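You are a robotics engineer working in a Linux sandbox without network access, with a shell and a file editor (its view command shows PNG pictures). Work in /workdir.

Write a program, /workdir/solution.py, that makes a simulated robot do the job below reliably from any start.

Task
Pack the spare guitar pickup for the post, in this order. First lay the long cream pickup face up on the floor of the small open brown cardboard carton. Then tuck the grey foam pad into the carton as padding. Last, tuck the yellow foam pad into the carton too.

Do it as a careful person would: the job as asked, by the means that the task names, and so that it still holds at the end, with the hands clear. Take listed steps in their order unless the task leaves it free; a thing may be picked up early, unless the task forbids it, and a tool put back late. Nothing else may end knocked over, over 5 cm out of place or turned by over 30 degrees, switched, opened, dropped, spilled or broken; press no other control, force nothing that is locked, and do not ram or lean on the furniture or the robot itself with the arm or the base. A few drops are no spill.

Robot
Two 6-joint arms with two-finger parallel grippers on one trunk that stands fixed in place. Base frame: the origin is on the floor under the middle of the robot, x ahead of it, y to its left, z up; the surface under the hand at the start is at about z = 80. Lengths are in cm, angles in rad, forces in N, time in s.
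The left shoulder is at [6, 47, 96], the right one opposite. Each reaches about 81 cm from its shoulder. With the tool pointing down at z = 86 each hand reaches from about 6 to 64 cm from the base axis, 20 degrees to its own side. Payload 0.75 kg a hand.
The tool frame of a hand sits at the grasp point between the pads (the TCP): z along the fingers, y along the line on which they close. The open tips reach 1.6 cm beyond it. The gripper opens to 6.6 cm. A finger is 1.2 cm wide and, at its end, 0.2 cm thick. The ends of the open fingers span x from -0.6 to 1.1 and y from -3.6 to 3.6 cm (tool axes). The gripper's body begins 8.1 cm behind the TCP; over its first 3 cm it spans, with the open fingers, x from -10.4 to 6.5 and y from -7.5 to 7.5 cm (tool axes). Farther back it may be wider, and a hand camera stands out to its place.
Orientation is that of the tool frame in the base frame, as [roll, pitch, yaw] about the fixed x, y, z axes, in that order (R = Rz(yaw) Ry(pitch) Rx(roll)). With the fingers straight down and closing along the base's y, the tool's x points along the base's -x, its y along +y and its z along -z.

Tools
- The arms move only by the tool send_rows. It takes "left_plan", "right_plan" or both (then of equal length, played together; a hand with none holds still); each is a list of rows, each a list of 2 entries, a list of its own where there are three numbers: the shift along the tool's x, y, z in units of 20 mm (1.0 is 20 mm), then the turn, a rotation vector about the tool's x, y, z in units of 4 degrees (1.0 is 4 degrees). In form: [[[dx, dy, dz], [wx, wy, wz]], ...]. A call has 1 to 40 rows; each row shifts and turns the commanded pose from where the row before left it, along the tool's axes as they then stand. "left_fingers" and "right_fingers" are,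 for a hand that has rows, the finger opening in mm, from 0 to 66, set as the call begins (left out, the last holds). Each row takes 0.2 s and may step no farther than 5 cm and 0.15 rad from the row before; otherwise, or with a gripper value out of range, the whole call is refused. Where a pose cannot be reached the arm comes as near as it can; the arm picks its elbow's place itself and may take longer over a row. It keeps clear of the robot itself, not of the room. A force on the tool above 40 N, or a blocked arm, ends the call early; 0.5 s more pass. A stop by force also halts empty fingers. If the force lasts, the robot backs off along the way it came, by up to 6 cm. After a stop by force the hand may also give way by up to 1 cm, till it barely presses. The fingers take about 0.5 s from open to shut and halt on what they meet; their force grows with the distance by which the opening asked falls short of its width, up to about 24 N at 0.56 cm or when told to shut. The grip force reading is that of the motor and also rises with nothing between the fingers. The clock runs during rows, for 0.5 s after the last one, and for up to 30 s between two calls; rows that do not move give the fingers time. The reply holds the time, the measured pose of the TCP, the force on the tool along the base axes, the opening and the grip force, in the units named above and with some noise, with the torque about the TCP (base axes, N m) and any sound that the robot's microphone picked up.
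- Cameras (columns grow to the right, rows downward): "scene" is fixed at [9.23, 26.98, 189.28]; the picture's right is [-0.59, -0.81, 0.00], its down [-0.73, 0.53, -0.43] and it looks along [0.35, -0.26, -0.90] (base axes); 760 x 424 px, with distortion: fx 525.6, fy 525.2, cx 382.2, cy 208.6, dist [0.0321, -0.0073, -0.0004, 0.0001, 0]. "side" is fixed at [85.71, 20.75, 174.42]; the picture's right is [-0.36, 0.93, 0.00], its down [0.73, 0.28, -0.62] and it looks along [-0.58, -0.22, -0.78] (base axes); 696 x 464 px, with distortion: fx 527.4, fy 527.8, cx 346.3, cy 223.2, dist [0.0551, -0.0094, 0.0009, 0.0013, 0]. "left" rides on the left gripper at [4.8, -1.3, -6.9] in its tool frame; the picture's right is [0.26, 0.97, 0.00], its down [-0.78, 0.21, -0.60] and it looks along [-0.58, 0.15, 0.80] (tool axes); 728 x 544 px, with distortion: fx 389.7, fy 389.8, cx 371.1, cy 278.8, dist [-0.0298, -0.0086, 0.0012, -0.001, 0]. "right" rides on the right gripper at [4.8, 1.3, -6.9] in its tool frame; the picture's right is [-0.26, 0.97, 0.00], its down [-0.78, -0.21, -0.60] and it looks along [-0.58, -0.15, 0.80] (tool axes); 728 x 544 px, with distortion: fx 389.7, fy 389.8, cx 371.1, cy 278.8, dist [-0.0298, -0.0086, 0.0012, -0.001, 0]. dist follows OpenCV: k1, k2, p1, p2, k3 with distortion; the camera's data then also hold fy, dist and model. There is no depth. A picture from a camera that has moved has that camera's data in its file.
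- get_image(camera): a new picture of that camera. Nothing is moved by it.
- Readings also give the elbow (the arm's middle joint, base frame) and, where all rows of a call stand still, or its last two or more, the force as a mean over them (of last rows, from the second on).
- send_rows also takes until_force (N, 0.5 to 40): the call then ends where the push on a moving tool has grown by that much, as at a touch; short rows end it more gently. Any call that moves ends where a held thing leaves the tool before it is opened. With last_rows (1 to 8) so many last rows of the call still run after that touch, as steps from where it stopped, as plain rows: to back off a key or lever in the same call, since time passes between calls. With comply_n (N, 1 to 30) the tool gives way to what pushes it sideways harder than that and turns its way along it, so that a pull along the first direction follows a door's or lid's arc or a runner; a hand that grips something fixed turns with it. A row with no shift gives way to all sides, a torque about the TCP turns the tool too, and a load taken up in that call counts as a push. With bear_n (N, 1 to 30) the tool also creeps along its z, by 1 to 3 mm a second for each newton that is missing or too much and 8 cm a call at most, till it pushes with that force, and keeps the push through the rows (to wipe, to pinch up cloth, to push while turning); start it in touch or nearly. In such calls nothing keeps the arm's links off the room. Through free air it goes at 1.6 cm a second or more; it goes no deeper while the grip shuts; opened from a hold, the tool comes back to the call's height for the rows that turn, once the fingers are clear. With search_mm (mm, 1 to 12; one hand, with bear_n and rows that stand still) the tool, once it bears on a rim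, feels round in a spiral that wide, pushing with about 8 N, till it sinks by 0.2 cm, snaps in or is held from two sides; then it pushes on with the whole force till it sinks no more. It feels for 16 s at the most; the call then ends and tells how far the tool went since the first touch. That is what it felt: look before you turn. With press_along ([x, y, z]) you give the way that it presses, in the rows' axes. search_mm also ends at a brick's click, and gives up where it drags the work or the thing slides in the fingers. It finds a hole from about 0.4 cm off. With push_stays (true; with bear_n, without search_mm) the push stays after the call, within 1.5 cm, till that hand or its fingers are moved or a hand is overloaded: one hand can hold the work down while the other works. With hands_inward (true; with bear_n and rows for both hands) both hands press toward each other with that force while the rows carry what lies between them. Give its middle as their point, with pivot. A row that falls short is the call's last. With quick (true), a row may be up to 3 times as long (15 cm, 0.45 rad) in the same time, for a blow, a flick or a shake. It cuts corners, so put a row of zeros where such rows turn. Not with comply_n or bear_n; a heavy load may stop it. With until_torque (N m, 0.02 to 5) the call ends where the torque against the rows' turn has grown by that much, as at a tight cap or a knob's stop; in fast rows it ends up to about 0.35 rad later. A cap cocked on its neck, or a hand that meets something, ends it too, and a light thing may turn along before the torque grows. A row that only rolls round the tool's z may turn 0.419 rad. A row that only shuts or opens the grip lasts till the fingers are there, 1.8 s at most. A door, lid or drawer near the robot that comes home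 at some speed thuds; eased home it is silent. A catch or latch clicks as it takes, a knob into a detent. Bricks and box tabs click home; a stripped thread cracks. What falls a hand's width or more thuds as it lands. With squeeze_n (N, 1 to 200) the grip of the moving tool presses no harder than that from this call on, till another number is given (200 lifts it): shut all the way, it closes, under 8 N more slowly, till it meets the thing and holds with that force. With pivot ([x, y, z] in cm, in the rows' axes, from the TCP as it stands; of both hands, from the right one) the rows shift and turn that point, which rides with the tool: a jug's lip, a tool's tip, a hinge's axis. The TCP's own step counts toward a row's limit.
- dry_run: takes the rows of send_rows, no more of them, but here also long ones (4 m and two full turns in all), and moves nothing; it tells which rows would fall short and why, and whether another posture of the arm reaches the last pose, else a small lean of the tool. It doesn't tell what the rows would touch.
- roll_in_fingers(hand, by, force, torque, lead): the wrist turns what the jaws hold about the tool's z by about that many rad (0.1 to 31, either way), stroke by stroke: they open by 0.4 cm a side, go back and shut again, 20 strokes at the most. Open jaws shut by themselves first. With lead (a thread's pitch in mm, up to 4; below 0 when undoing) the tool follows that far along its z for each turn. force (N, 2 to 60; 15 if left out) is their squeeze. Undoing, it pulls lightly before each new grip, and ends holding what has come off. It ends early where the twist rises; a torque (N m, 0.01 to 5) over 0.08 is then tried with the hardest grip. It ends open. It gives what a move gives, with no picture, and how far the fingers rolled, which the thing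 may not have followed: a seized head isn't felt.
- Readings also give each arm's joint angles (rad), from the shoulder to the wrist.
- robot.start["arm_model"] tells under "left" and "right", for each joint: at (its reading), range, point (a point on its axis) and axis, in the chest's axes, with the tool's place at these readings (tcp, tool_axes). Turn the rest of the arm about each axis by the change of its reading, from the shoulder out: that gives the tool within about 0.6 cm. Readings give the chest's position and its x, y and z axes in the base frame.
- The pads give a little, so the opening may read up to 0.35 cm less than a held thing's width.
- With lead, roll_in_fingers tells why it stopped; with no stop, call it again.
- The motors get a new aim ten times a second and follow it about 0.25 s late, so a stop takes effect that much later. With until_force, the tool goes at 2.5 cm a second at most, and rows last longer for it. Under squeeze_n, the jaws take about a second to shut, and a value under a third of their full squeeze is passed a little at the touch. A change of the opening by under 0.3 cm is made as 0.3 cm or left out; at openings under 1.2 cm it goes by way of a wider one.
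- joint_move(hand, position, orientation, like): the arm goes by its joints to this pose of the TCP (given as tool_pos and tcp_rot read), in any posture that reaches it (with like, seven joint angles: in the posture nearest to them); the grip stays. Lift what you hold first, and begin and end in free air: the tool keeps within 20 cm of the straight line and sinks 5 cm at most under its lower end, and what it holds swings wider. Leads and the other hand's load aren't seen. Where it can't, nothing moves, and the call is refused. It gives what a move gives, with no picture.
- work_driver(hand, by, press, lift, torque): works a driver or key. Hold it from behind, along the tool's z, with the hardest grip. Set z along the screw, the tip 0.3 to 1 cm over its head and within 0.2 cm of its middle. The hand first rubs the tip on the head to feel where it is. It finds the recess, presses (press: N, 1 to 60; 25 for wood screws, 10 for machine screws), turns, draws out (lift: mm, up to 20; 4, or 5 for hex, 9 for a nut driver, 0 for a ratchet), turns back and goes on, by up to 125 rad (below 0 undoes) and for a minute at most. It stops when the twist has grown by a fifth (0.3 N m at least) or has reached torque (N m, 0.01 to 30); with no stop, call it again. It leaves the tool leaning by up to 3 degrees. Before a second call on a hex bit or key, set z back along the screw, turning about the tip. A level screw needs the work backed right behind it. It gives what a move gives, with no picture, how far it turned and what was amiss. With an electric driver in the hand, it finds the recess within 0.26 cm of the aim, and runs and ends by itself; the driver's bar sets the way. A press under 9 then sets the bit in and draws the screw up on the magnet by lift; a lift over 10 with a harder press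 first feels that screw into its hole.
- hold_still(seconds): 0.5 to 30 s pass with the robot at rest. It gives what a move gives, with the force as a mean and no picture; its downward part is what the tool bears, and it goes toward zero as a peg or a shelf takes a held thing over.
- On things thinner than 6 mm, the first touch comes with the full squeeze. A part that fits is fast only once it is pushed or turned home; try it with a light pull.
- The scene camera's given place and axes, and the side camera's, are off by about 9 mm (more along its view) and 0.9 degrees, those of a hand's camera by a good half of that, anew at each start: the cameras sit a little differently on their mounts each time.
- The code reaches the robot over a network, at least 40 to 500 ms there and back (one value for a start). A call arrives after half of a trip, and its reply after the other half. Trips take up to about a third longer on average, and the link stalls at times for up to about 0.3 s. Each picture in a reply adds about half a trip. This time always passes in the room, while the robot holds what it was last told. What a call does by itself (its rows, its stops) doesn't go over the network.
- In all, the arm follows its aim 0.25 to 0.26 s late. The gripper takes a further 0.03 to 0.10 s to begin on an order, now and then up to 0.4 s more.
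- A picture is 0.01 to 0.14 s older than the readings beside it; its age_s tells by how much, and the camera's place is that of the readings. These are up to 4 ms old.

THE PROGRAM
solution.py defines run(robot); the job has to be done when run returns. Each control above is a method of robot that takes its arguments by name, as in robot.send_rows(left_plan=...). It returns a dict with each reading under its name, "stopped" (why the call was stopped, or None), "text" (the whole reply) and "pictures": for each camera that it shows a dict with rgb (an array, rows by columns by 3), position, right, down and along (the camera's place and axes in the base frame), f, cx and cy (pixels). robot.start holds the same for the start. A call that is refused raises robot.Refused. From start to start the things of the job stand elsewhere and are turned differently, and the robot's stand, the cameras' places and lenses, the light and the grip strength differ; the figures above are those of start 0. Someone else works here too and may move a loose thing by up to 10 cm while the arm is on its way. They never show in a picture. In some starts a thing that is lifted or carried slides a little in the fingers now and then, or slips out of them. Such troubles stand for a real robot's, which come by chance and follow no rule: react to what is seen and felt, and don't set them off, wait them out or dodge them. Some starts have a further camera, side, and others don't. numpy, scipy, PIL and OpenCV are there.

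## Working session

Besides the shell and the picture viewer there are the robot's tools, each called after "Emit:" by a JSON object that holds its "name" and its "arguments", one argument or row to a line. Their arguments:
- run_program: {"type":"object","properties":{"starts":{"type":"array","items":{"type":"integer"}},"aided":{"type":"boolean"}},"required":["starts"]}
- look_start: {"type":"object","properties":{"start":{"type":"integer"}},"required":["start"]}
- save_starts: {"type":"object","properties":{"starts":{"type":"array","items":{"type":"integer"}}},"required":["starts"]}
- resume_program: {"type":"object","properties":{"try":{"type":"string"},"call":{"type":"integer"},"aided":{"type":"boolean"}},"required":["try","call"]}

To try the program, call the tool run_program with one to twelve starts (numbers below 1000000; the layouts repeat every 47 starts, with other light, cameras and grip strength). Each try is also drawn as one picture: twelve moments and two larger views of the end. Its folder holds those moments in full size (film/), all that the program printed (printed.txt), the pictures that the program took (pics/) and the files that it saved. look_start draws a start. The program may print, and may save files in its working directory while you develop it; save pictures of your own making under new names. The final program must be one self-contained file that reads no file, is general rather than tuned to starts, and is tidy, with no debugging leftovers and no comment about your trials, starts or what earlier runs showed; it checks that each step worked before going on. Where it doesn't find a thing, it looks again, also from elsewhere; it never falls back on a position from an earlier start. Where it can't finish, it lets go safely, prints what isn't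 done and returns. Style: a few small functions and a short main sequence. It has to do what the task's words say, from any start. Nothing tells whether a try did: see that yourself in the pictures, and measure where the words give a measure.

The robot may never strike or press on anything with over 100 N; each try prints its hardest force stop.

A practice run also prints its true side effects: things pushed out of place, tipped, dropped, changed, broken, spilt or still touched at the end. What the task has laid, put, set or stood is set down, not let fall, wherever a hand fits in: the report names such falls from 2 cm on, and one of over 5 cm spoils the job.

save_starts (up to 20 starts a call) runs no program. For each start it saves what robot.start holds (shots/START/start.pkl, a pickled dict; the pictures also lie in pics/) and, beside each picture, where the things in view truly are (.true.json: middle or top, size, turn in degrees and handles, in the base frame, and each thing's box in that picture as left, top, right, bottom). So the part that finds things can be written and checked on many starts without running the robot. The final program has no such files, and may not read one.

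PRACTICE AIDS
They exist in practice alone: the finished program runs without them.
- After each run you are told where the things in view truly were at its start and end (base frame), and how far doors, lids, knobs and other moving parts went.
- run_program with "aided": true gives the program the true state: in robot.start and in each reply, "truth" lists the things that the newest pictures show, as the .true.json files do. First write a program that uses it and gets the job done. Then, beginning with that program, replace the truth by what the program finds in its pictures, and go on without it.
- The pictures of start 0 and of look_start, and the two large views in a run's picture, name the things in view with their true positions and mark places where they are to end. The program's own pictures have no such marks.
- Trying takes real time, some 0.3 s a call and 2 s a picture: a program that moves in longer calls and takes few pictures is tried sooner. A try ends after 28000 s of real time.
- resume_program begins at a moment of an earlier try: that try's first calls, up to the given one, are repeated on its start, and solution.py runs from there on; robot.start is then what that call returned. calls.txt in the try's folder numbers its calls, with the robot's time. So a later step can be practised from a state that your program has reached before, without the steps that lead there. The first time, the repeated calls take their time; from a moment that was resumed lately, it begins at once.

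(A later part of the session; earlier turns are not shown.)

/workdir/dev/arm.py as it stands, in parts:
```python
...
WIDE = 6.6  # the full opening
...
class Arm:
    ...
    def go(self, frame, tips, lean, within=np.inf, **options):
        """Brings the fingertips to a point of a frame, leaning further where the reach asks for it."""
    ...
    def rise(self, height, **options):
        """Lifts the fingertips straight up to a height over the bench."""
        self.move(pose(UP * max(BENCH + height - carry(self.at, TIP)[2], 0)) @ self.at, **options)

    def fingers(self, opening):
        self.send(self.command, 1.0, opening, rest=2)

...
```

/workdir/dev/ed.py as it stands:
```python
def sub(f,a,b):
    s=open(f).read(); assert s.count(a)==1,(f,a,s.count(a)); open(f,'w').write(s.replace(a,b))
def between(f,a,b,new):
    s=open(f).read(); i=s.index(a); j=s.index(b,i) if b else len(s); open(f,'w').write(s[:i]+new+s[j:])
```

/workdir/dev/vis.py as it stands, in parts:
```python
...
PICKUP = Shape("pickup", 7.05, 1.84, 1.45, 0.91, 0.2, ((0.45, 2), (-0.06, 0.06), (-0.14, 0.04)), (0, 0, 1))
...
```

View /tmp/m1.png

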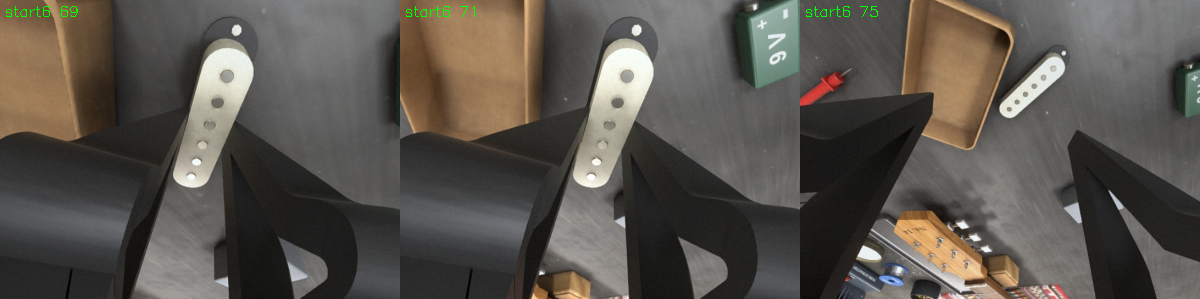

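```bash
cd /workdir/dev; ls; cat mk.sh final.sh; wc -l vis.py find.py kin.py arm.py job.py; cat job.py
```

```text
arm.py
col.py
dbg.py
e1.py
e2.py
e3.py
ed.py
final.sh
find.py
fing.py
fr.py
geo.py
holds.py
job.py
kin.py
lay.py
lg.py
lib0.py
mk.sh
mont.py
old
p1.py
p2.py
p3.py
pics.py
res.py
rp.py
summ.py
t1.py
t10.py
t11.py
t12.py
t13.py
t14.py
t15.py
t16.py
t17.py
t18.py
t2.py
t3.py
t4.py
t5.py
t6.py
t7.py
t8.py
t9.py
vis.py
x1.py
x2.py
x3.py
x4.py
x5.py
x6.py
xlib.py
cd /workdir/dev; cat vis.py find.py kin.py arm.py job.py $1 > ../solution.py; python3 -c "import sys; sys.path.insert(0,'..'); import solution"; wc -l ../solution.py
cd /workdir/dev; cat vis.py find.py kin.py arm.py job.py | grep -v '^ *note_\(hold\|fit\|pic\|lying\)(\|^ *q0 = self.joints$\|^ *MOVES.append' > ../solution.py
cd ..; python3 -c "import solution"; wc -l solution.py; grep -n "note_\|MOVES\|truth\|open(" solution.py; awk 'length>128 {print FILENAME":"FNR": "length}' solution.py; python3 -m pyflakes solution.py 2>/dev/null
  252 vis.py
  100 find.py
   38 kin.py
  174 arm.py
  493 job.py
 1057 total


# ---------------------------------------------------------------- the job

FLOOR, RIM, INSIDE = 0.4, 3.6, 6.6  # the carton's floor and rim over the bench, and its inner width
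FLARE = 0.39  # the angle at which a finger's back widens from its tip

# tips: their height over the thing's foot; open, shut: openings round it and on it; roll: lean toward the pickup's side;
# entry, slot: where it passes the rim and where it ends, along the carton and across toward the pickup's side;
# release: where, across and up, upright fingers have room to let go of a pad.
Way = namedtuple("Way", "tips open shut roll entry slot release", defaults=[0.0, None, None, None])
WAYS = {PICKUP: Way(0.5, 3.4, 1.5, 0.0, (-0.5, 0.2), (-1.1, 2.25)),
        GREY: Way(1.7, 5.5, 3.0, 0.0, (-1.7, -0.5), (-2.3, -0.9), (-0.3, 2.6)),
        YELLOW: Way(1.8, 6.6, 3.6, 0.25, (3.0, -0.5), (3.2, -1.0), (-0.55, 3.15)),
        ON_SIDE: Way(0.7, 3.2, 1.2),
        FACE_DOWN: Way(0.65, 3.4, 1.5)}
ORDER = (PICKUP, GREY, YELLOW)
TUCKS = ((2.7, -0.5), (2.3, -0.3), (2.0, -0.4), (2.9, -0.5), (2.4, 0.1))  # where the yellow pad is pressed, in turn


class Job:
    """The two arms, where things were last seen, and the steps of the packing."""

    def __init__(self, robot):
        self.robot = robot
        self.arms = [Arm(robot, side) for side in ("left", "right")]
        self.packer, self.side = self.arms[0], 1  # the arm that fills the carton; the pickup's side of it, along its y
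        self.where, self.last = {}, {}  # where each thing is taken to be, and where it was last seen from near
        self.form = {shape: shape for shape in (CARTON, *ORDER)}  # which way up each thing lies
        self.mistaken = []  # (thing, place) where a near look did not find it
        self.handled, self.fallen, self.packed = set(), set(), set()

    # ------------------------------------------------------------ looking

    def overview(self):
        """Pictures of the fixed cameras with both arms out of the way."""
        for arm in self.arms:
            arm.park()
        cameras = [name for name in ("scene", "side") if name in self.robot.start["pictures"]]
        return [View(self.robot.get_image(camera=name)["pictures"][name]) for name in cameras]

    def lookout(self, place):
        """A picture of the bench around a place, from high above."""
        arm = self.arms[int(place[1] < 0)]
        arm.go(flat([*place, BENCH], arm.bearing(pose([*place, 0]))), [-7, 0, 20], (0, 0))
        view = arm.look()
        arm.park()
        return view

    def lookouts(self, shapes):
        """Pictures of the bench, set by set, from ever new places."""
        yield self.overview() + [self.lookout(self.last[shape][:2, 3]) for shape in shapes if shape in self.last]
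        for y in (20, 40, 4):
            yield [self.lookout((40, y)), self.lookout((40, -y))]

    def forms(self, shape):
        """The ways in which a thing may lie."""
        return (PICKUP, ON_SIDE, FACE_DOWN) if shape is PICKUP and shape in self.handled else (shape,)

    def credit(self, shape, T):
        """What speaks for a place (the thing was near it) and against it (it was far off, ruled out or taken)."""
        near = min(1, (20 - apart(T, self.last[shape])) / 8) if shape in self.last else 0
        ruled_out = sum(other is shape and apart(T, place) < 4 for other, place in self.mistaken)
        taken = any(apart(T, place) < 4 for other, place in self.where.items() if other is not shape)
        return 0.3 * (near - ruled_out - taken)

    def search(self, shapes):
        """Finds roughly where things lie."""
        for views in self.lookouts(shapes):
            found = [(score, shape, T) for shape in shapes for form in self.forms(shape)[::2] for view in views
                     for score, T in candidates(view, form) if score > 0.3]
            while found:
                score, shape, T = max(found, key=lambda one: one[0] + self.credit(*one[1:]))
                if score + self.credit(shape, T) > 0.5:
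                    self.where[shape] = aligned(T, self.last.get(shape, T))
                found = [one for one in found if one[1] is not shape]
            shapes = [shape for shape in shapes if shape not in self.where]
            if not shapes:
                return
        raise Trouble(f"the {shapes[0].name} is nowhere to be seen")

    def approach(self, arm, shape, tips, lean, slack, **options):
        """Takes the fingertips to a point by a thing, again and again until a look finds the thing unmoved."""
        wide = tips[2] > 8
        for _ in range(5):
            frame = self.where[shape]
            if tips[2] < 6 and length(carry(frame, tips) - carry(arm.at, TIP)) > 5:
                arm.rise(7)
            arm.go(frame, tips, lean, **options)
            view = self.look(arm)
            if shape is PICKUP and shape in self.handled and GREY in self.where:
                cover(view, GREY, self.where[GREY], 1.0)
            steady = not wide or shape is CARTON and (arm.held or GREY in self.handled and arm.levelled)
            tipped = self.form[shape] is not shape
            bounds = dict(need=0.55 if tipped or shape is CARTON else 0.65, tint=0 if steady else 0.3,
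                          lean=0.015 if steady and not tipped else 0.06)
            fit = recognise(view, self.forms(shape) if wide else [self.form[shape]], frame, **bounds)
            if fit is None:
                if wide and not arm.held:
                    self.mistaken.append((shape, self.where.pop(shape)))
                raise Trouble(f"the {shape.name} is not where it was")
            clear = shape is CARTON and not steady and fit.seen > 0.7 and min(fit.ends, fit.sides) > 0.85
            T = self.where[shape] = self.last[shape] = aligned(arm.level(view, fit.pose) if clear else fit.pose, frame)
            self.form[shape] = fit.shape
            if apart(frame, T) < slack and abs(yaw_of(inv(frame) @ T)) < 0.2:
                return view
        raise Trouble(f"the {shape.name} does not lie still")

    def look(self, arm):
        """A picture from a hand, with what it holds checked and blanked out."""
        view, shape = arm.look(), arm.held
        if shape:
            if not arm.gripping:
                raise Trouble(f"the {shape.name} is not in the fingers")
            note_hold(arm, view)
            fit = fit_shape(view, shape, arm.at @ arm.in_hand, (30, 20, 12, 7, 4), lean=0.15, lift=1.0, shift=1.0)
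            if self.form[shape] is PICKUP and min(fit.ends, fit.sides) > 0.8:
                arm.in_hand[:3, 3] = (inv(arm.at) @ fit.pose)[:3, 3] * [1, 0, 1]
            cover(view, shape, arm.at @ arm.in_hand, 1.4 if shape is PICKUP else 0.4)
        return view

    # ------------------------------------------------------------ planning

    def use(self, arm):
        """Gets the other arm out of the way."""
        for other in self.arms:
            if other is not arm:
                other.park()

    def slot(self, place, height):
        """A point in the carton's frame, from a place along it and across toward the pickup's side."""
        return np.array([place[0], self.side * place[1], height])

    def plan(self):
        """Chooses the packing arm and, while the carton is empty, which way round it is filled."""
        options = []
        for arm in self.arms:
            for yaw in (0,) if self.packed else (0, np.pi):
                frame = self.where[CARTON] @ flat([0, 0, 0], yaw)
                cost = np.mean([arm.lean(frame, [u, 0, 7])[0] for u in (-2, 3)])
                cost += 0.02 * sum(min(arm.best_grip(self.where[s], 0)[0], 10) for s in ORDER if s in self.where)
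                options.append((cost if arm is self.packer and not yaw else 1.1 * cost + 0.1, arm, frame))
        _, self.packer, self.where[CARTON] = min(options, key=lambda option: option[0])
        if not self.packed:
            self.side = 1 if carry(inv(self.where[CARTON]), self.packer.chain.shoulder)[1] > 0 else -1

    def lean_for(self, shape, pitch=0.0, roll=0.0):
        """The lean with which the packing hand reaches a thing's place in the carton."""
        return self.packer.lean(self.where[CARTON], self.slot(WAYS[shape].entry, 7), (pitch, self.side * roll))[1]

    def survey(self, shape):
        """Looks into the carton with the packing arm's empty hand."""
        if CARTON not in self.where:
            self.search([CARTON])
        for _ in range(3):
            self.plan()
            arm, frame = self.packer, self.where[CARTON]
            self.use(arm)
            lean = self.lean_for(shape)
            view = self.approach(arm, CARTON, vantage(lean), lean, 1.2, opening=WIDE)
            self.plan()
            if self.packer is arm and abs(yaw_of(inv(frame) @ self.where[CARTON])) < 1.5:
                return view
        raise Trouble("no arm gets a good look at the carton")

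    def room(self):
        """For every place on the map, how much bare bench there is around it."""
        bare = np.zeros(MAP.shape[:2])
        for view in self.overview():
            _, T = candidates(view, CARTON)[0]
            if apart(T, self.where[CARTON]) < 5:
                view.place[:2, 3] += self.where[CARTON][:2, 3] - T[:2, 3]
            plain = cv2.medianBlur(from_above(view, likeness(view, PLAIN), 0), 5) > 0.5
            bare += np.where(plain, 1, -2) * (from_above(view, np.ones(view.hidden.shape), 0) > 0.5)
        return cv2.distanceTransform((bare > 0).astype(np.uint8), cv2.DIST_L2, 5) * CELL

    def spot(self, arm, lean, pitch, room):
        """A bare place where one arm can set a thing down and the packing arm takes it easily."""
        options = []
        for place, free in zip(MAP[::6, ::6].reshape(-1, 2), room[::6, ::6].ravel()):
            if free > 3.5 and 25 < place[0] < 50 and apart(flat([*place, 0], 0), pose(arm.chain.shoulder)) < 64:
                for turned in (-0.6, 0, 0.6, np.pi - 0.6, np.pi, np.pi + 0.6):
                    T = flat([*place, BENCH], self.packer.bearing(pose([*place, 0])) + turned)
                    cost = 4 * arm.lean(T, UP * 7, lean)[0] + self.packer.best_grip(T, pitch)[0]
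                    options.append((cost + 0.6 * max(7 - free, 0) ** 2 + 0.01 * apart(T, arm.at), T))
        if not options:
            raise Trouble("there is no bare place on the bench")
        return min(options, key=lambda option: option[0])[1]

    # ------------------------------------------------------------ handling

    def wall(self, T):
        """Where, along a thing's y, the carton's nearest wall stands beside it, and whether the thing is in the carton."""
        walls = carry(inv(T) @ self.where[CARTON], outline(CARTON)[0])
        inside = (abs(carry(inv(self.where[CARTON]), T[:3, 3])[:2]) < [CARTON.length / 2, CARTON.width / 2]).all()
        return min(walls[abs(walls[:, 0]) < 1.5, 1], key=abs, default=NEVER), inside

    def drag(self, arm, shape, lean, way):
        """Slides a thing sideways with the shut fingertips on its top."""
        top = self.form[shape].height
        for y, height in ((0, top + 1.5), (0, top + 0.5), (0, top - 0.45), (way, top - 0.45)):
            arm.go(self.where[shape], [0, y, height], lean, opening=0, touching=height < top)
        arm.rise(7, opening=WIDE)
        self.where[shape] = self.where[shape] @ pose([0, 0.7 * way, 0])

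    def line_up(self, arm, shape, pitch):
        """Brings the open fingers to just over a thing, with room beside it; returns the last view and the lean."""
        for drags_left in (2, 1, 0):
            way = WAYS[self.form[shape]]
            _, lean, self.where[shape] = arm.best_grip(self.where[shape], pitch)
            high, low = (UP * way.tips + backward(lean) * (height - way.tips) for height in (7, 4.3))
            self.approach(arm, shape, high, lean, 0.9)
            view = self.approach(arm, shape, low, lean, 0.6, opening=way.open)
            wall, inside = self.wall(self.where[shape])
            lacking = (1.7 if inside else way.open / 2 + 1.3) - abs(wall)
            if lacking < 0 or not drags_left:
                return view, lean
            self.drag(arm, shape, lean, -np.sign(wall) * (lacking + 1.0))

    def lift(self, arm, shape, foot, lean):
        """Shuts the fingers on a thing whose foot is at a point of the tool frame, and lifts it clear."""
        arm.held, arm.in_hand = shape, pose(foot * [1, 0, 1], hand(np.eye(4), [0, 0, 0], (lean[0], 0))[:3, :3].T)
        arm.taken = self.where[shape], lean
        self.handled.add(shape)
        arm.fingers(WAYS[self.form[shape]].shut)
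        note_hold(arm, arm.look())
        arm.rise(WAYS[shape].tips + 5.5)
        self.look(arm)

    def pick_up(self, arm, shape, pitch):
        """Takes a thing that lies upright; returns the pitch of the grip."""
        tips, lean = UP * WAYS[shape].tips, self.line_up(arm, shape, pitch)[1]
        arm.go(self.where[shape], tips, lean, within=0.45)
        fit = recognise(arm.look(), [shape], self.where[shape], need=0.4, tint=0, radius=0, lean=0.015)
        if fit is None or length(carry(inv(fit.pose) @ arm.at, TIP) - tips) > 0.85:
            raise Trouble(f"the {shape.name} is not between the fingers")
        self.lift(arm, shape, (inv(arm.at) @ fit.pose)[:3, 3], lean)
        return lean[0]

    def carrying(self, arm, point, lean):
        """Where the fingertips are when the held thing's foot is at a point."""
        return point + hand(np.eye(4), [0, 0, 0], lean)[:3, :3] @ (TIP - arm.in_hand[:3, 3])

    def set_down(self, arm, T, lean):
        """Sets the held thing on the bench and draws the fingers off it, toward the side to which they lean."""
        shape = arm.held
        for height in (5.5, 1.2, -0.1):
            arm.go(T, self.carrying(arm, UP * height, lean), lean, touching=height < 1)
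        arm.held, self.where[shape] = None, T
        arm.fingers(WAYS[shape].open)
        note_pic(arm)
        if abs(lean[1]) > 0.5:
            arm.go(T, [0, 2.2 * np.sign(lean[1]), 2.0], lean, touching=True)
        arm.rise(8)

    def pinch(self, arm, lean):
        """Takes the pickup with the hand leaning as asked or, in the carton, away from the nearer wall."""
        frame, way = self.where[PICKUP], WAYS[self.form[PICKUP]]
        wall, inside = self.wall(frame)
        frame[2, 3], opening, aside = BENCH, way.open, 0.0
        if inside:
            frame[2, 3], opening = BENCH + FLOOR / 2, 2.8
            aside = -np.sign(wall) * np.clip(0.12 * (CARTON.width / 2 - abs(wall)), 0, 0.25)
            lean = (lean[0], 1.2 * aside)
        lean = arm.lean(frame, UP * 7, lean)[1]
        for height in (3.9, 3.1, 2.1):
            arm.go(frame, [0, aside, height], lean, opening=opening)
        if carry(inv(frame) @ arm.at, TIP)[2] > 2.7:
            raise Trouble("a finger is blocked on its way down to the pickup")
        arm.go(frame, [0, aside, way.tips], lean, touching=True)
        self.lift(arm, PICKUP, TIP + (way.tips + 0.2) * UP, lean)
        return lean[0]

    def roll_over(self, arm, pitch, room):
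        """Gives the tipped pickup a quarter turn toward its base: takes it leaning one way, sets it down leaning the other."""
        view, lean = self.line_up(arm, PICKUP, 0)
        frame, form = self.where[PICKUP], self.form[PICKUP]
        side = base_side(view, frame) if form is ON_SIDE else -np.sign(carry(inv(frame), arm.chain.shoulder)[1])
        lean = (self.pinch(arm, (lean[0], -0.44 * side)), 0.7 * side)
        self.set_down(arm, self.spot(arm, lean, pitch, room), lean)
        self.form[PICKUP] = PICKUP

    def fetch(self, shape):
        """Gets a thing into the packing hand, by way of another place on the bench if it lies badly for that hand."""
        pitch, limit = self.lean_for(shape)[0], 2.0
        for _ in range(9):
            if shape not in self.where:
                self.search([shape])
            costs = {arm: arm.best_grip(self.where[shape], pitch if arm is self.packer else 0)[0] for arm in self.arms}
            direct = costs[self.packer] < limit and self.form[shape] is shape
            arm = self.packer if direct else min(costs, key=costs.get)
            room = None if direct else self.room()
            self.use(arm)
            _, lean, self.where[shape] = arm.best_grip(self.where[shape], pitch if direct else 0)
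            self.approach(arm, shape, vantage(lean), lean, 2.0, opening=WIDE)
            if direct:
                if self.form[shape] is shape and arm.best_grip(self.where[shape], pitch)[0] < limit + 2:
                    return self.pick_up(arm, shape, pitch)
            elif self.form[shape] is not shape:
                self.roll_over(arm, pitch, room)
            else:
                lean, limit = (self.pick_up(arm, shape, 0), 0), 30.0
                self.set_down(arm, self.spot(arm, lean, pitch, room), lean)
        raise Trouble(f"the {shape.name} cannot be brought within reach")

    def hover(self, arm, place, lean):
        """Brings the held thing to just over a place in the carton; False if the carton is not under it."""
        for height, slack in ((RIM + 2.2, 1.3), (RIM + 0.9, 0.6)):
            frame = self.where[CARTON]
            arm.go(frame, self.carrying(arm, self.slot(place, height), lean), lean, within=height - RIM - 0.3)
            fit = fit_shape(self.look(arm), CARTON, frame, (28, 20, 12, 7, 4), lean=0.02, lift=0.3, shift=0.4)
            note_fit("hover", CARTON, fit)
            if fit.sides < 0.6 or apart(fit.pose, frame) > slack:
                return False
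            self.where[CARTON] = aligned(fit.pose, frame)
        return True

    def put_in(self, shape, pitch):
        """Lowers the held thing into the carton and lets go of it."""
        arm, (roll, entry, slot, release) = self.packer, WAYS[shape][-4:]
        lean = self.lean_for(shape, pitch, roll)
        if shape is PICKUP:
            entry = (entry[0], entry[1] - 3.2 * np.tan(self.side * lean[1]))
            slot = (slot[0], entry[1] + 0.3)
        if not self.hover(arm, entry, lean):
            self.approach(arm, CARTON, vantage(lean, 9 * np.sign(arm.mount[1, 3]), 12), lean, 1.2)
            if not self.hover(arm, entry, lean):
                raise Trouble("the carton has shifted")
        frame = self.where[CARTON]
        arm.go(frame, self.carrying(arm, self.slot(entry, RIM - 0.9), lean), lean)
        arm.go(frame, self.carrying(arm, self.slot(slot, 2.25), lean), lean, touching=shape is not PICKUP)
        tips = self.carrying(arm, self.slot(slot, FLOOR + 0.05), lean)
        if release:
            tips[2] = release[1] + 1.5 * abs(lean[1])
        arm.go(frame, tips, lean, touching=True)
        note_pic(arm)
        if release:
            tips[1] = self.side * release[0] - lean[1]
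        self.let_go(arm, frame, tips, lean)
        del self.where[shape]
        self.packed.add(shape)
        self.fallen.discard(shape)

    def let_go(self, arm, frame, tips, lean):
        """Opens the fingers and eases them before they rise: pressing on both walls, they would take the carton along."""
        width, arm.held = arm.held.width, None
        for _ in range(4):
            arm.go(frame, tips, lean, opening=width + 0.95, touching=True)
            note_pic(arm)
            free = arm.opening > width + 0.6
            arm.fingers(arm.opening - 0.35)
            tips = tips + backward(lean) * (6 - tips[2] if free else 0.6)
            arm.go(frame, tips, lean, touching=True)
            note_pic(arm)
            if free:
                return
        raise Trouble("the fingers are caught in the carton")

    # ------------------------------------------------------------ in the carton

    def lying(self, view, shape):
        """A thing's fit in the carton's frame, or None if it is not in there as it should be."""
        frame = self.where[CARTON]
        guess = frame @ pose(self.slot(WAYS[shape].slot, FLOOR))
        bounds = dict(radius=3, lean=0.2, shift=0.7) if shape is YELLOW else dict(radius=8, lean=0.1)
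        fit = recognise(view, [form._replace(solid=False) for form in self.forms(shape)], guess, need=0.4, lift=0.8, **bounds)
        note_lying(shape, fit, fit and inv(frame) @ fit.pose)
        if fit is None or fit.shape.name != shape.name:
            return None
        T = inv(frame) @ fit.pose
        fallen = shape is PICKUP and (tilt_of(T) > 0.35 or abs(T[2, 3] - FLOOR) > 1.3)
        return None if fallen or abs(T[0, 3]) > 4.5 or abs(T[1, 3]) > 2.8 else fit._replace(pose=T)

    def settled(self, view, shape, fit, slack):
        """Whether the pickup lies by its wall, or a pad level and under the rim."""
        if shape is PICKUP:
            return self.side * fit.pose[1, 3] > WAYS[shape].slot[1] - 0.3
        top = carry(fit.pose, outline(shape)[0] + UP * shape.height)[:, 2].max()
        level = abs(fit.pose[2, 1]) < 0.12 and (shape is GREY or even(view, shape, self.where[CARTON] @ fit.pose))
        return top < RIM + slack and level and fit.ends > 0.75

    def lay_again(self, T):
        """Takes the pickup up where it fell into the carton and lays it down properly."""
        self.where[PICKUP], self.form[PICKUP] = self.where[CARTON] @ aligned(T, np.eye(4)), PICKUP
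        lean = self.line_up(self.packer, PICKUP, self.lean_for(PICKUP)[0])[1]
        self.put_in(PICKUP, self.pinch(self.packer, lean))

    def spread(self, T):
        """Slides the pickup against its wall by opening the fingers between it and the wall opposite."""
        arm, frame, lean = self.packer, self.where[CARTON], self.lean_for(PICKUP)
        roll = self.side * lean[1]
        height, drop = 1.0 + abs(np.sin(roll)), 1.5 * np.sin(roll)
        behind = 0.2 + (RIM - height - drop) * max(np.tan(FLARE - roll), 0) / np.cos(lean[0])
        ahead = 0.2 + (FLOOR + PICKUP.height - height + drop) * np.tan(FLARE + roll) / np.cos(lean[0])
        low, high = behind - INSIDE / 2, WAYS[PICKUP].slot[1] - PICKUP.width / 2 - ahead
        start = (T[0, 3] + 0.7 + np.tan(lean[0]), min(self.side * T[1, 3] - PICKUP.width / 2 - ahead - 0.4, (low + high) / 2))
        arm.go(frame, self.slot(start, 4.5), lean, opening=0)
        arm.go(frame, self.slot(start, height), lean, within=0.6)
        arm.go(frame, self.slot((start[0], (low + high) / 2), height), lean, touching=True)
        arm.fingers((high - low) / np.cos(roll) + 0.15)
        note_pic(arm)
        arm.fingers(1.4)
        arm.rise(7)

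    def press(self, shape, fit, count):
        """Tucks a pad down with both fingertips level, by the end of the pickup and toward its higher side."""
        place = self.slot(TUCKS[count] if shape is YELLOW else WAYS[shape].slot, 0)
        if fit and (count or shape is GREY):
            place[1] = np.clip(place[1] + 3 * fit.pose[2, 1], -1.2, 1.2)
        arm, frame = self.packer, self.where[CARTON] @ pose(place)
        if arm.lean(frame, UP * 6.5)[1][1]:
            frame = flat(frame[:3, 3], arm.bearing(frame))
        lean = arm.lean(frame, UP * 6.5)[1]
        for height in (6.5, 4.5, 1.5):
            arm.go(frame, UP * height, lean, opening=2.4, touching=height < 2)
        note_pic(arm)
        arm.rise(7)

    # ------------------------------------------------------------ the steps

    def recover(self):
        """Sets down what a hand still holds, notes where a lost thing fell and lifts the hands."""
        for arm in self.arms:
            if arm.held and arm.gripping:
                arm.rise(8)
                self.set_down(arm, *arm.taken)
            elif arm.held:
                self.where[arm.held] = self.last[arm.held] = flat([*arm.at[:2, 3], BENCH], yaw_of(arm.at @ arm.in_hand))
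                self.fallen.add(arm.held)
                arm.held = None
            if not arm.parked:
                arm.rise(8)

    def attempt(self, step, tries):
        """Repeats a step until it reports that it is done, tidying up after each trouble."""
        troubled = False
        for _ in range(tries):
            try:
                if troubled:
                    self.recover()
                troubled = False
                if step():
                    return True
            except Trouble as trouble:
                print("Trying again:", trouble)
                troubled = True
        return False

    def advance(self, shape, looks):
        """Looks into the carton and does what a thing still needs; True once it is seen to lie in its place."""
        view, count = self.survey(shape), len(looks)
        fit = self.lying(view, shape) if shape in self.handled else None
        askew = shape is not PICKUP and shape in self.packed and (count < 2 or any(looks[-2:]))
        if fit is None and not askew:
            self.put_in(shape, self.fetch(shape))
            looks.clear()
            return False
        self.packed.add(shape)
        dropped = shape is PICKUP and shape in self.fallen and count < 3
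        if fit and not dropped and self.settled(view, shape, fit, 0.3 * max(count, 1)):
            return True
        if fit and count >= len(TUCKS):
            print(f"The {shape.name} is in the carton, but will not settle any further.")
            return True
        looks.append(fit)
        if dropped:
            self.lay_again(fit.pose)
        elif shape is PICKUP:
            self.spread(fit.pose)
        else:
            self.press(shape, fit, count % len(TUCKS))
        return False

    def pack(self, shape):
        looks = []
        return self.attempt(lambda: self.advance(shape, looks), 14)

    def withdraw(self):
        """Leaves both hands empty and clear of the bench."""
        self.recover()
        for arm in self.arms:
            arm.park()
        return True


def run(robot):
    job = Job(robot)
    job.attempt(lambda: job.search([CARTON, *ORDER]), 1)
    for number, shape in enumerate(ORDER):
        if not job.pack(shape):
            print("Not done, still to go into the carton:", ", ".join(left.name for left in ORDER[number:]))
            break
    job.attempt(job.withdraw, 3)
```

```bash
cd /workdir/dev; cat arm.py; cat x6.py; cat dbg.py
```

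```text
TIP = np.array([0.34, 0.0, 1.6])  # the point between the fingertips, in tool axes
WIDE = 6.6  # the full opening
NEVER = 1000.0  # the cost of a pose out of reach


def hand(frame, tips, lean):
    """Tool pose with the fingertips at a point of a frame, leaning toward the camera's side and the frame's y."""
    return frame @ pose(tips, turn([-lean[1], 0, 0]) @ turn([0, -lean[0], 0]) @ DOWN) @ pose(-TIP)


def backward(lean):
    """The way back along the fingers, per unit of height."""
    axis = hand(np.eye(4), [0, 0, 0], lean)[:3, 2]
    return axis / axis[2]


def vantage(lean, aside=0.0, distance=9.0):
    """Where the fingertips stand, from a thing on the bench, for the hand's camera to see all of it."""
    tips = 2 * UP + hand(np.eye(4), [0, 0, 0], lean)[:3, :3] @ [2.5, aside, -distance]
    return tips + backward(lean) * max(8.5 - tips[2], 0)


# The leans, as (pitch, roll), that a hand may take, and where each puts the wrist as seen from the fingertips.
LEANS = np.radians([(pitch, roll) for pitch in range(0, 41, 2) for roll in range(-40, 41, 2)])
WRISTS = np.array([carry(hand(np.eye(4), [0, 0, 0], lean), [0, 0, -20]) for lean in LEANS])


class Arm:
    """One arm, steered by its readings and by what its camera shows."""

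    def __init__(self, robot, side):
        self.robot, self.side = robot, side
        self.chain = Chain(robot.start, side)
        self.droop = np.zeros(3)  # how far the hand truly leans from its reading
        self.reach = 58.2  # the farthest that the wrist goes from the shoulder
        self.lag = np.array([[-3, -20, -5, -3, -3, -3], [3, 3, 5, 3, 3, 3]]) / 1000  # per joint, turning down and up
        self.held = self.in_hand = self.taken = None  # the thing held, its pose in the tool frame and where it came from
        self.parked = self.calibrated = self.levelled = False
        self.read(robot.start)
        self.command = self.reading
        self.mount = inv(self.reading) @ View(robot.start["pictures"][side]).place

    def read(self, reply):
        axes = Rotation.from_euler("xyz", reply[self.side + "_tcp_rot"]).as_matrix()
        self.reading = pose(reply[self.side + "_tool_pos"], axes)
        self.joints = self.chain.inverse(self.reading, np.array(reply[self.side + "_joint angles"])[JOINTS])
        self.opening = reply[self.side + "_opening"]
        self.gripping = self.opening > 1 and reply[self.side + "_gripper_force"] > 0.55

    def bearing(self, T):
        """The direction of a place from the shoulder."""
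        d = T[:3, 3] - self.chain.shoulder
        return np.arctan2(d[1], d[0])

    def bend(self, T):
        """The turn from the orientation read to the true one, which swings round with the waist."""
        return turn(turn(UP * self.bearing(T)) @ self.droop)

    @property
    def at(self):
        """The tool's pose, corrected for droop."""
        return pose(self.reading[:3, 3], self.bend(self.reading) @ self.reading[:3, :3])

    def lean(self, frame, tips, wanted=(0, 0)):
        """The lean nearest to a wanted one with which the fingertips reach a point, and what it costs."""
        wrists = carry(frame, tips) + WRISTS @ frame[:3, :3].T @ self.bend(frame)
        far = np.linalg.norm(wrists - self.chain.shoulder, axis=1) > self.reach
        twist = abs(wrapped(yaw_of(frame) - self.bearing(frame)))
        costs = (((LEANS - wanted) / [0.2, 0.12]) ** 2).sum(1) + 0.1 * twist ** 2 + NEVER * (far | (twist > 2.7))
        return costs.min(), LEANS[costs.argmin()]

    def best_grip(self, T, pitch):
        """Cost, lean and frame for taking a thing from the better of its two ends."""
        frames = [T, T @ flat([0, 0, 0], np.pi)]
        options = [(*self.lean(frame, UP * 7, (pitch, 0)), frame) for frame in frames]
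        return min(options, key=lambda option: option[0])

    def split(self, T):
        """An orientation as a lean and a yaw, the yaw within the wrist's range about the arm's bearing."""
        axis = np.cross(-UP, T[:3, 2])
        lean = axis * np.arccos(np.clip(-T[2, 2], -1, 1)) / max(length(axis), 1e-9)
        return np.r_[lean, wrapped(yaw_of(turn(-lean) @ T[:3, :3] @ DOWN) - self.bearing(T)) + self.bearing(T)]

    def between(self, A, B, share):
        x = self.split(A) * (1 - share) + self.split(B) * share
        return pose(A[:3, 3] * (1 - share) + B[:3, 3] * share, turn(x[:3]) @ turn(UP * x[3]) @ DOWN)

    def send(self, command, speed, opening=None, rest=1):
        """Runs the commanded pose along a line."""
        sweep = length(self.split(command) - self.split(self.command))
        count = int(max(length(command[:3, 3] - self.command[:3, 3]) / (0.2 * speed), sweep / 0.11)) + 1
        path = [self.between(self.command, command, k / count) for k in range(count + 1)] + [command] * rest
        fingers = {} if opening is None else {self.side + "_fingers": float(np.clip(10 * opening, 0, 66))}
        self.parked = False
        for first in range(0, len(path) - 1, 40):
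            part = path[first:first + 41]
            steps = [inv(a) @ b for a, b in zip(part, part[1:])]
            rows = [[(s[:3, 3] / 2).tolist(), (np.degrees(turn_of(s)) / 4).tolist()] for s in steps]
            try:
                reply = self.robot.send_rows(**{self.side + "_plan": rows}, **fingers)
            except self.robot.Refused as refusal:
                raise Trouble(f"the {self.side} arm's move was refused: {refusal}") from refusal
            self.read(reply)
            self.command = self.reading if reply["stopped"] else part[-1]
            if reply["stopped"]:
                # In a stretched arm the joints' friction alone can pass for a collision.
                self.reach -= 1.0 * (self.joints[2] < 0.9 and "force" in reply["stopped"])
                raise Trouble(f"the {self.side} arm stopped: {reply['stopped']}")

    def move(self, goal, opening=None, touching=False):
        """Goes to a pose, leading each joint by the lag that friction gave it in that direction before."""
        goal = pose(goal[:3, 3], self.bend(goal).T @ goal[:3, :3])
        near = length(goal[:3, 3] - self.reading[:3, 3]) < 9 and length(self.split(goal) - self.split(self.reading)) < 0.4
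        before = self.joints
        for share in () if near else (0.3, 0.6, 0.9):
            before = self.chain.inverse(self.between(self.reading, goal, share), before)
        target = self.chain.inverse(goal, before)
        way, moving = (target > before).astype(int), abs(target - before) > 0.001
        strain = self.chain.inverse(self.command, self.joints) - self.joints
        aim = target + np.where(moving, self.lag[way, range(6)], strain)
        q0 = self.joints
        self.send(self.chain.forward(aim)[0], 3 if touching else 6 if near else 15, opening)
        MOVES.append((self.side, q0, before, target, aim, self.joints, near, touching, self.held is not None, self.reading[:3, 3], self.chain.forward(self.joints)[1]))
        if near and not touching:
            self.lag[way[moving], np.flatnonzero(moving)] = (aim - self.joints)[moving].clip(-0.06, 0.06)

    def go(self, frame, tips, lean, within=np.inf, **options):
        """Brings the fingertips to a point of a frame, leaning further where the reach asks for it."""
        cost, lean = self.lean(frame, tips, lean)
        if cost >= NEVER:
            raise Trouble(f"the {self.side} arm cannot reach far enough")
        self.move(hand(frame, tips, lean), **options)
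        for _ in range(2):
            if length(carry(self.at, TIP) - carry(frame, tips)) > within:
                self.move(hand(frame, tips + 1.5 * backward(lean), lean))
                self.move(hand(frame, tips, lean), **options)

    def rise(self, height, **options):
        """Lifts the fingertips straight up to a height over the bench."""
        self.move(pose(UP * max(BENCH + height - carry(self.at, TIP)[2], 0)) @ self.at, **options)

    def fingers(self, opening):
        self.send(self.command, 1.0, opening, rest=2)

    def park(self):
        """Takes the open hand up and to its own side, out of the fixed cameras' way."""
        if not self.parked:
            sign = np.sign(self.chain.shoulder[1])
            if carry(self.at, TIP)[2] < BENCH + 7:
                self.rise(8)
            place = flat(self.chain.shoulder * [1, 1, 0] + [18, 3 * sign, BENCH], -0.45 * sign)
            self.go(place, [0, 0, 20], (0, 0), opening=WIDE)
            self.parked = True

    def look(self):
        """A picture from the hand with the fingers blanked out; open fingers first calibrate the camera's mount."""
        picture = self.robot.get_image(camera=self.side)["pictures"][self.side]
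        if not self.calibrated and self.opening > WIDE - 0.2:
            mount, found = fit_mount(View(picture, self.mount), self.opening)
            if found > 0.7:
                self.mount, self.calibrated = mount, True
        view = View(picture, self.at @ self.mount)
        for sign in (1, -1):
            view.hide(carry(self.at, finger(FINGER_BODY, self.opening, sign)), 4)
        return view

    def level(self, view, T):
        """Corrects the hand's lean, and the view, by a thing that lies flat; returns that thing's pose as then seen."""
        in_hand = inv(self.at) @ T
        self.droop = self.droop + 0.8 * turn(-UP * self.bearing(self.reading)) @ np.cross(T[:3, 2], UP)
        view.place, self.levelled = self.at @ self.mount, True
        return self.at @ in_hand

import random
TODO=[(PICKUP,0,5.0),(PICKUP,1,2.2),(GREY,0,5.9),(YELLOW,0,6.4)]
_hover=Job.hover
def _h(self,arm,place,lean):
    shape=arm.held
    if TODO and TODO[0][0] is shape:
        _,ins,y=TODO.pop(0)
        rnd=random.Random(int(abs(self.robot.start['right_tool_pos'][0])*100)+len(TODO))
        frame=self.where[CARTON]; off=(rnd.uniform(-1,1),y*(rnd.choice((1,-1)) if ins else 1)); lean=(lean[0],0)
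        arm.go(frame,self.carrying(arm,self.slot(off,RIM+3),lean),lean)
        arm.go(frame,self.carrying(arm,self.slot(off,RIM+(1.7 if ins else .2)),lean),lean,within=.3)
        arm.fingers(shape.width+1.0); arm.rise(9); arm.fingers(1.5); note_pic(arm)
        _print('#%d DROP'%SPY[0].n,shape.name,truth_line(self)[5:])
        raise Trouble('fake')
    return _hover(self,arm,place,lean)
Job.hover=_h
_drag=Job.drag
def _d(self,arm,shape,lean,way):
    _drag(self,arm,shape,lean,way); arm.look(); _print('#%d DRAG %.1f'%(SPY[0].n,way),truth_line(self)[5:])
Job.drag=_d


import pickle as _pk
np.set_printoptions(precision=2, suppress=True, linewidth=200)
LOG=[]; MOVES=[]; TRUTH={}; LINES=[]; SPY=[None]
NM={CARTON.name:'open screw carton',PICKUP.name:'cream spare pickup',GREY.name:'grey foam cleaning pad',YELLOW.name:'yellow foam wax applicator'}
_print=print
def say(*a): LINES.append('#%d t%.0f '%(SPY[0].n,SPY[0].clock)+' '.join(str(x) for x in a))
def print(*a): say('>>',*a); _print('#%d'%SPY[0].n,*a)
def tpose(shape):
    t=TRUTH[NM[shape.name]]
    if 'corners' in t:
        c=np.array(t['corners']); a=c[1]-c[0]+c[2]-c[3]; b=c[2]-c[1]+c[3]-c[0]
        if (length(a)<length(b))!=(shape.name==YELLOW.name): a=b
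        y=np.arctan2(a[1],a[0])
    else: y=np.radians(t['yaw'])
    return flat([*t['centre'][:2],80],y)
def truth_line(job):
    if NM[CARTON.name] not in TRUTH: return ''
    C=aligned(tpose(CARTON),job.where.get(CARTON,job.last.get(CARTON,np.eye(4)))); o='TRUTH carton %s %.0f z%.1f'%(C[:2,3],np.degrees(yaw_of(C)),TRUTH[NM[CARTON.name]]['centre'][2])
    for sh in (PICKUP,GREY,YELLOW):
        if NM[sh.name] not in TRUTH: continue
        t=TRUTH[NM[sh.name]]; r=inv(C)@aligned(tpose(sh),C)
        if length(r[:2,3])<11: o+=' | %s %s z%.1f yaw%.0f top%s %s'%(sh.name[:4],r[:2,3]*[1,job.side],t['centre'][2],np.degrees(yaw_of(r)),t.get('top_z') or t['foot_top_z'][1],t.get('tilt',''))
    return o
class Spy:
    def __init__(s,robot):
        s.r=robot; s.start=dict(robot.start); s.Refused=robot.Refused; s.clock=0; s.n=0; s.pic=0; s.note(robot.start); SPY[0]=s
        if NOSIDE: s.start['pictures']={k:v for k,v in s.start['pictures'].items() if k!='side'}
    def note(s,r):
        s.clock=r.get('clock',s.clock); s.last=r if 'clock' in r else s.last
        for t in r.get('truth',[]): TRUTH[t['name']]=t
        return r
    def __getattr__(s,k):
        def f(**kw):
            s.n+=1; r=s.note(getattr(s.r,k)(**kw))
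            if r.get('stopped'): say('TEXT',r['text'][:400])
            return r
        return f
NOSIDE=False
_move=Arm.move
def _m(self,goal,*a,**kw):
    try: _move(self,goal,*a,**kw)
    finally:
        L=self.robot.last
        say('  ',self.side[0],'to',carry(goal,TIP),'err',carry(self.at,TIP)-carry(goal,TIP),'rot %.1f'%np.degrees(length(turn_of(inv(goal)@self.at))),'tilt %.0f'%np.degrees(np.arccos(min(1,-goal[2,2]))),'F',np.round(L[self.side+'_ft_force']),'o',self.opening,L[self.side+'_gripper_force'])
Arm.move=_m
_look=Arm.look
def _l(self):
    v=_look(self); v.n=self.robot.n
    LOG.append(dict(n=v.n,side=self.side,at=self.at,mount=self.mount,opening=self.opening,held=self.held and self.held.name,in_hand=self.in_hand,truth=dict(TRUTH),where={k.name:T for k,T in JOB[0].where.items()},jside=JOB[0].side,tags=[]))
    return v
Arm.look=_l
def fs(fit): return 'None' if fit is None else '%s yaw %.0f tilt %.1f e%.2f s%.2f seen%.2f'%(fit.pose[:3,3],np.degrees(yaw_of(fit.pose)),np.degrees(tilt_of(fit.pose)),fit.ends,fit.sides,fit.seen)
def note_fit(tag,shape,fit): say('   fit',tag,shape.name,fs(fit)); LOG[-1]['tags'].append((tag,shape.name,fit and tuple(fit)[1:]))
_rec=recognise
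def recognise(view,shapes,guess,**kw):
    fit=_rec(view,shapes,guess,**kw); shape=fit.shape if fit else shapes[0]; note_fit('rec',shape,fit); LOG[-1].setdefault('calls',[]).append(([s.name for s in shapes],shape.solid,guess,kw,view.place,fit and tuple(fit)[1:]))
    if fit: LINES[-1]+=' col%.2f'%coloured(view,shape,fit.pose)
    return fit
def note_hold(arm,view):
    T=arm.at@arm.in_hand; fit=fit_shape(view,arm.held,T,(30,20,12,7,4),lean=.15,lift=1.,shift=1.); d=inv(T)@fit.pose
    say('   hold',arm.held.name,d[:3,3],np.degrees(turn_of(d)).round(),'e%.2f s%.2f col%.2f'%(fit.ends,fit.sides,coloured(view,arm.held,T)),'in_hand',arm.in_hand[:3,3],'true',carry(inv(arm.at),TRUTH[NM[arm.held.name]]['centre']) if TRUTH else '',TRUTH.get(NM[arm.held.name],{}).get('tilt',''))
def note_pic(arm): arm.look(); say('   pic o',arm.opening,truth_line(JOB[0]),'' if JOB[0].packed else [TRUTH.get(NM['pickup'],{}).get(k) for k in ('centre','tilt')])
def note_lying(shape,fit,T):
    LOG[-1]['tags'].append(('lying',shape.name,T))
    say('   lying',shape.name,None if T is None else (T[:3,3]*[1,JOB[0].side,1],np.degrees(T[2,:2]*[1,JOB[0].side]).round()),'droop',np.degrees(JOB[0].packer.droop),truth_line(JOB[0]))
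JOB=[None]; _init=Job.__init__
def _i(self,robot): JOB[0]=self; _init(self,robot)
Job.__init__=_i
def _wrap(name):
    f=getattr(Job,name)
    def g(self,*a,**k):
        say('==',name,*[getattr(x,'name',getattr(x,'side','')) if not isinstance(x,np.ndarray) else '' for x in a]); r=f(self,*a,**k)
        if name=='search': say('   where',{k.name:T[:2,3] for k,T in self.where.items()})
        if name=='spot': say('   spot',r[:2,3],np.degrees(yaw_of(r)))
        return r
    setattr(Job,name,g)
for _n in ('search','survey','fetch','pick_up','set_down','spot','put_in','hover','let_go','spread','press','recover','roll_over','pinch','lay_again','drag'): _wrap(_n)
_run=run
def run(robot):
    try: _run(Spy(robot))
    finally:
        _print('end t%.0f'%SPY[0].clock,JOB[0].packer.side,truth_line(JOB[0]))
        open('log.txt','w').write('\n'.join(LINES)); _pk.dump(LOG,open('log.pkl','wb')); _pk.dump(MOVES,open('moves.pkl','wb'))
```

```bash
cd /workdir/dev; python3 - <<'E'
from ed import *
sub('job.py','''        top = self.form[shape].height
        for y, height in ((0, top + 1.5), (0, top + 0.5), (0, top - 0.45), (way, top - 0.45)):
            arm.go(self.where[shape], [0, y, height], lean, opening=0, touching=height < top)
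        arm.rise(7, opening=WIDE)
''','''        top, depth = self.form[shape].height, 0.45 if shape is PICKUP else 1.3
        for y, height in ((0, top + 1.5), (0, top + 0.5), (0, top - depth), (way, top - depth)):
            arm.go(self.where[shape], [0, y, height], lean, opening=0, touching=height < top)
        arm.rise(7)
        arm.fingers(WIDE)
''')
sub('job.py','''            if lacking < 0 or not drags_left:
''','''            if lacking < 0 or not drags_left or inside and shape is not PICKUP:
''')
E
sh mk.sh "dbg.py x6.py"; ls ../runs | tail -8
```

```text
1164 ../solution.py
023_start5
024_start11
024_start2
024_start5
024_start6
025_start11
025_start13
025_start6
```

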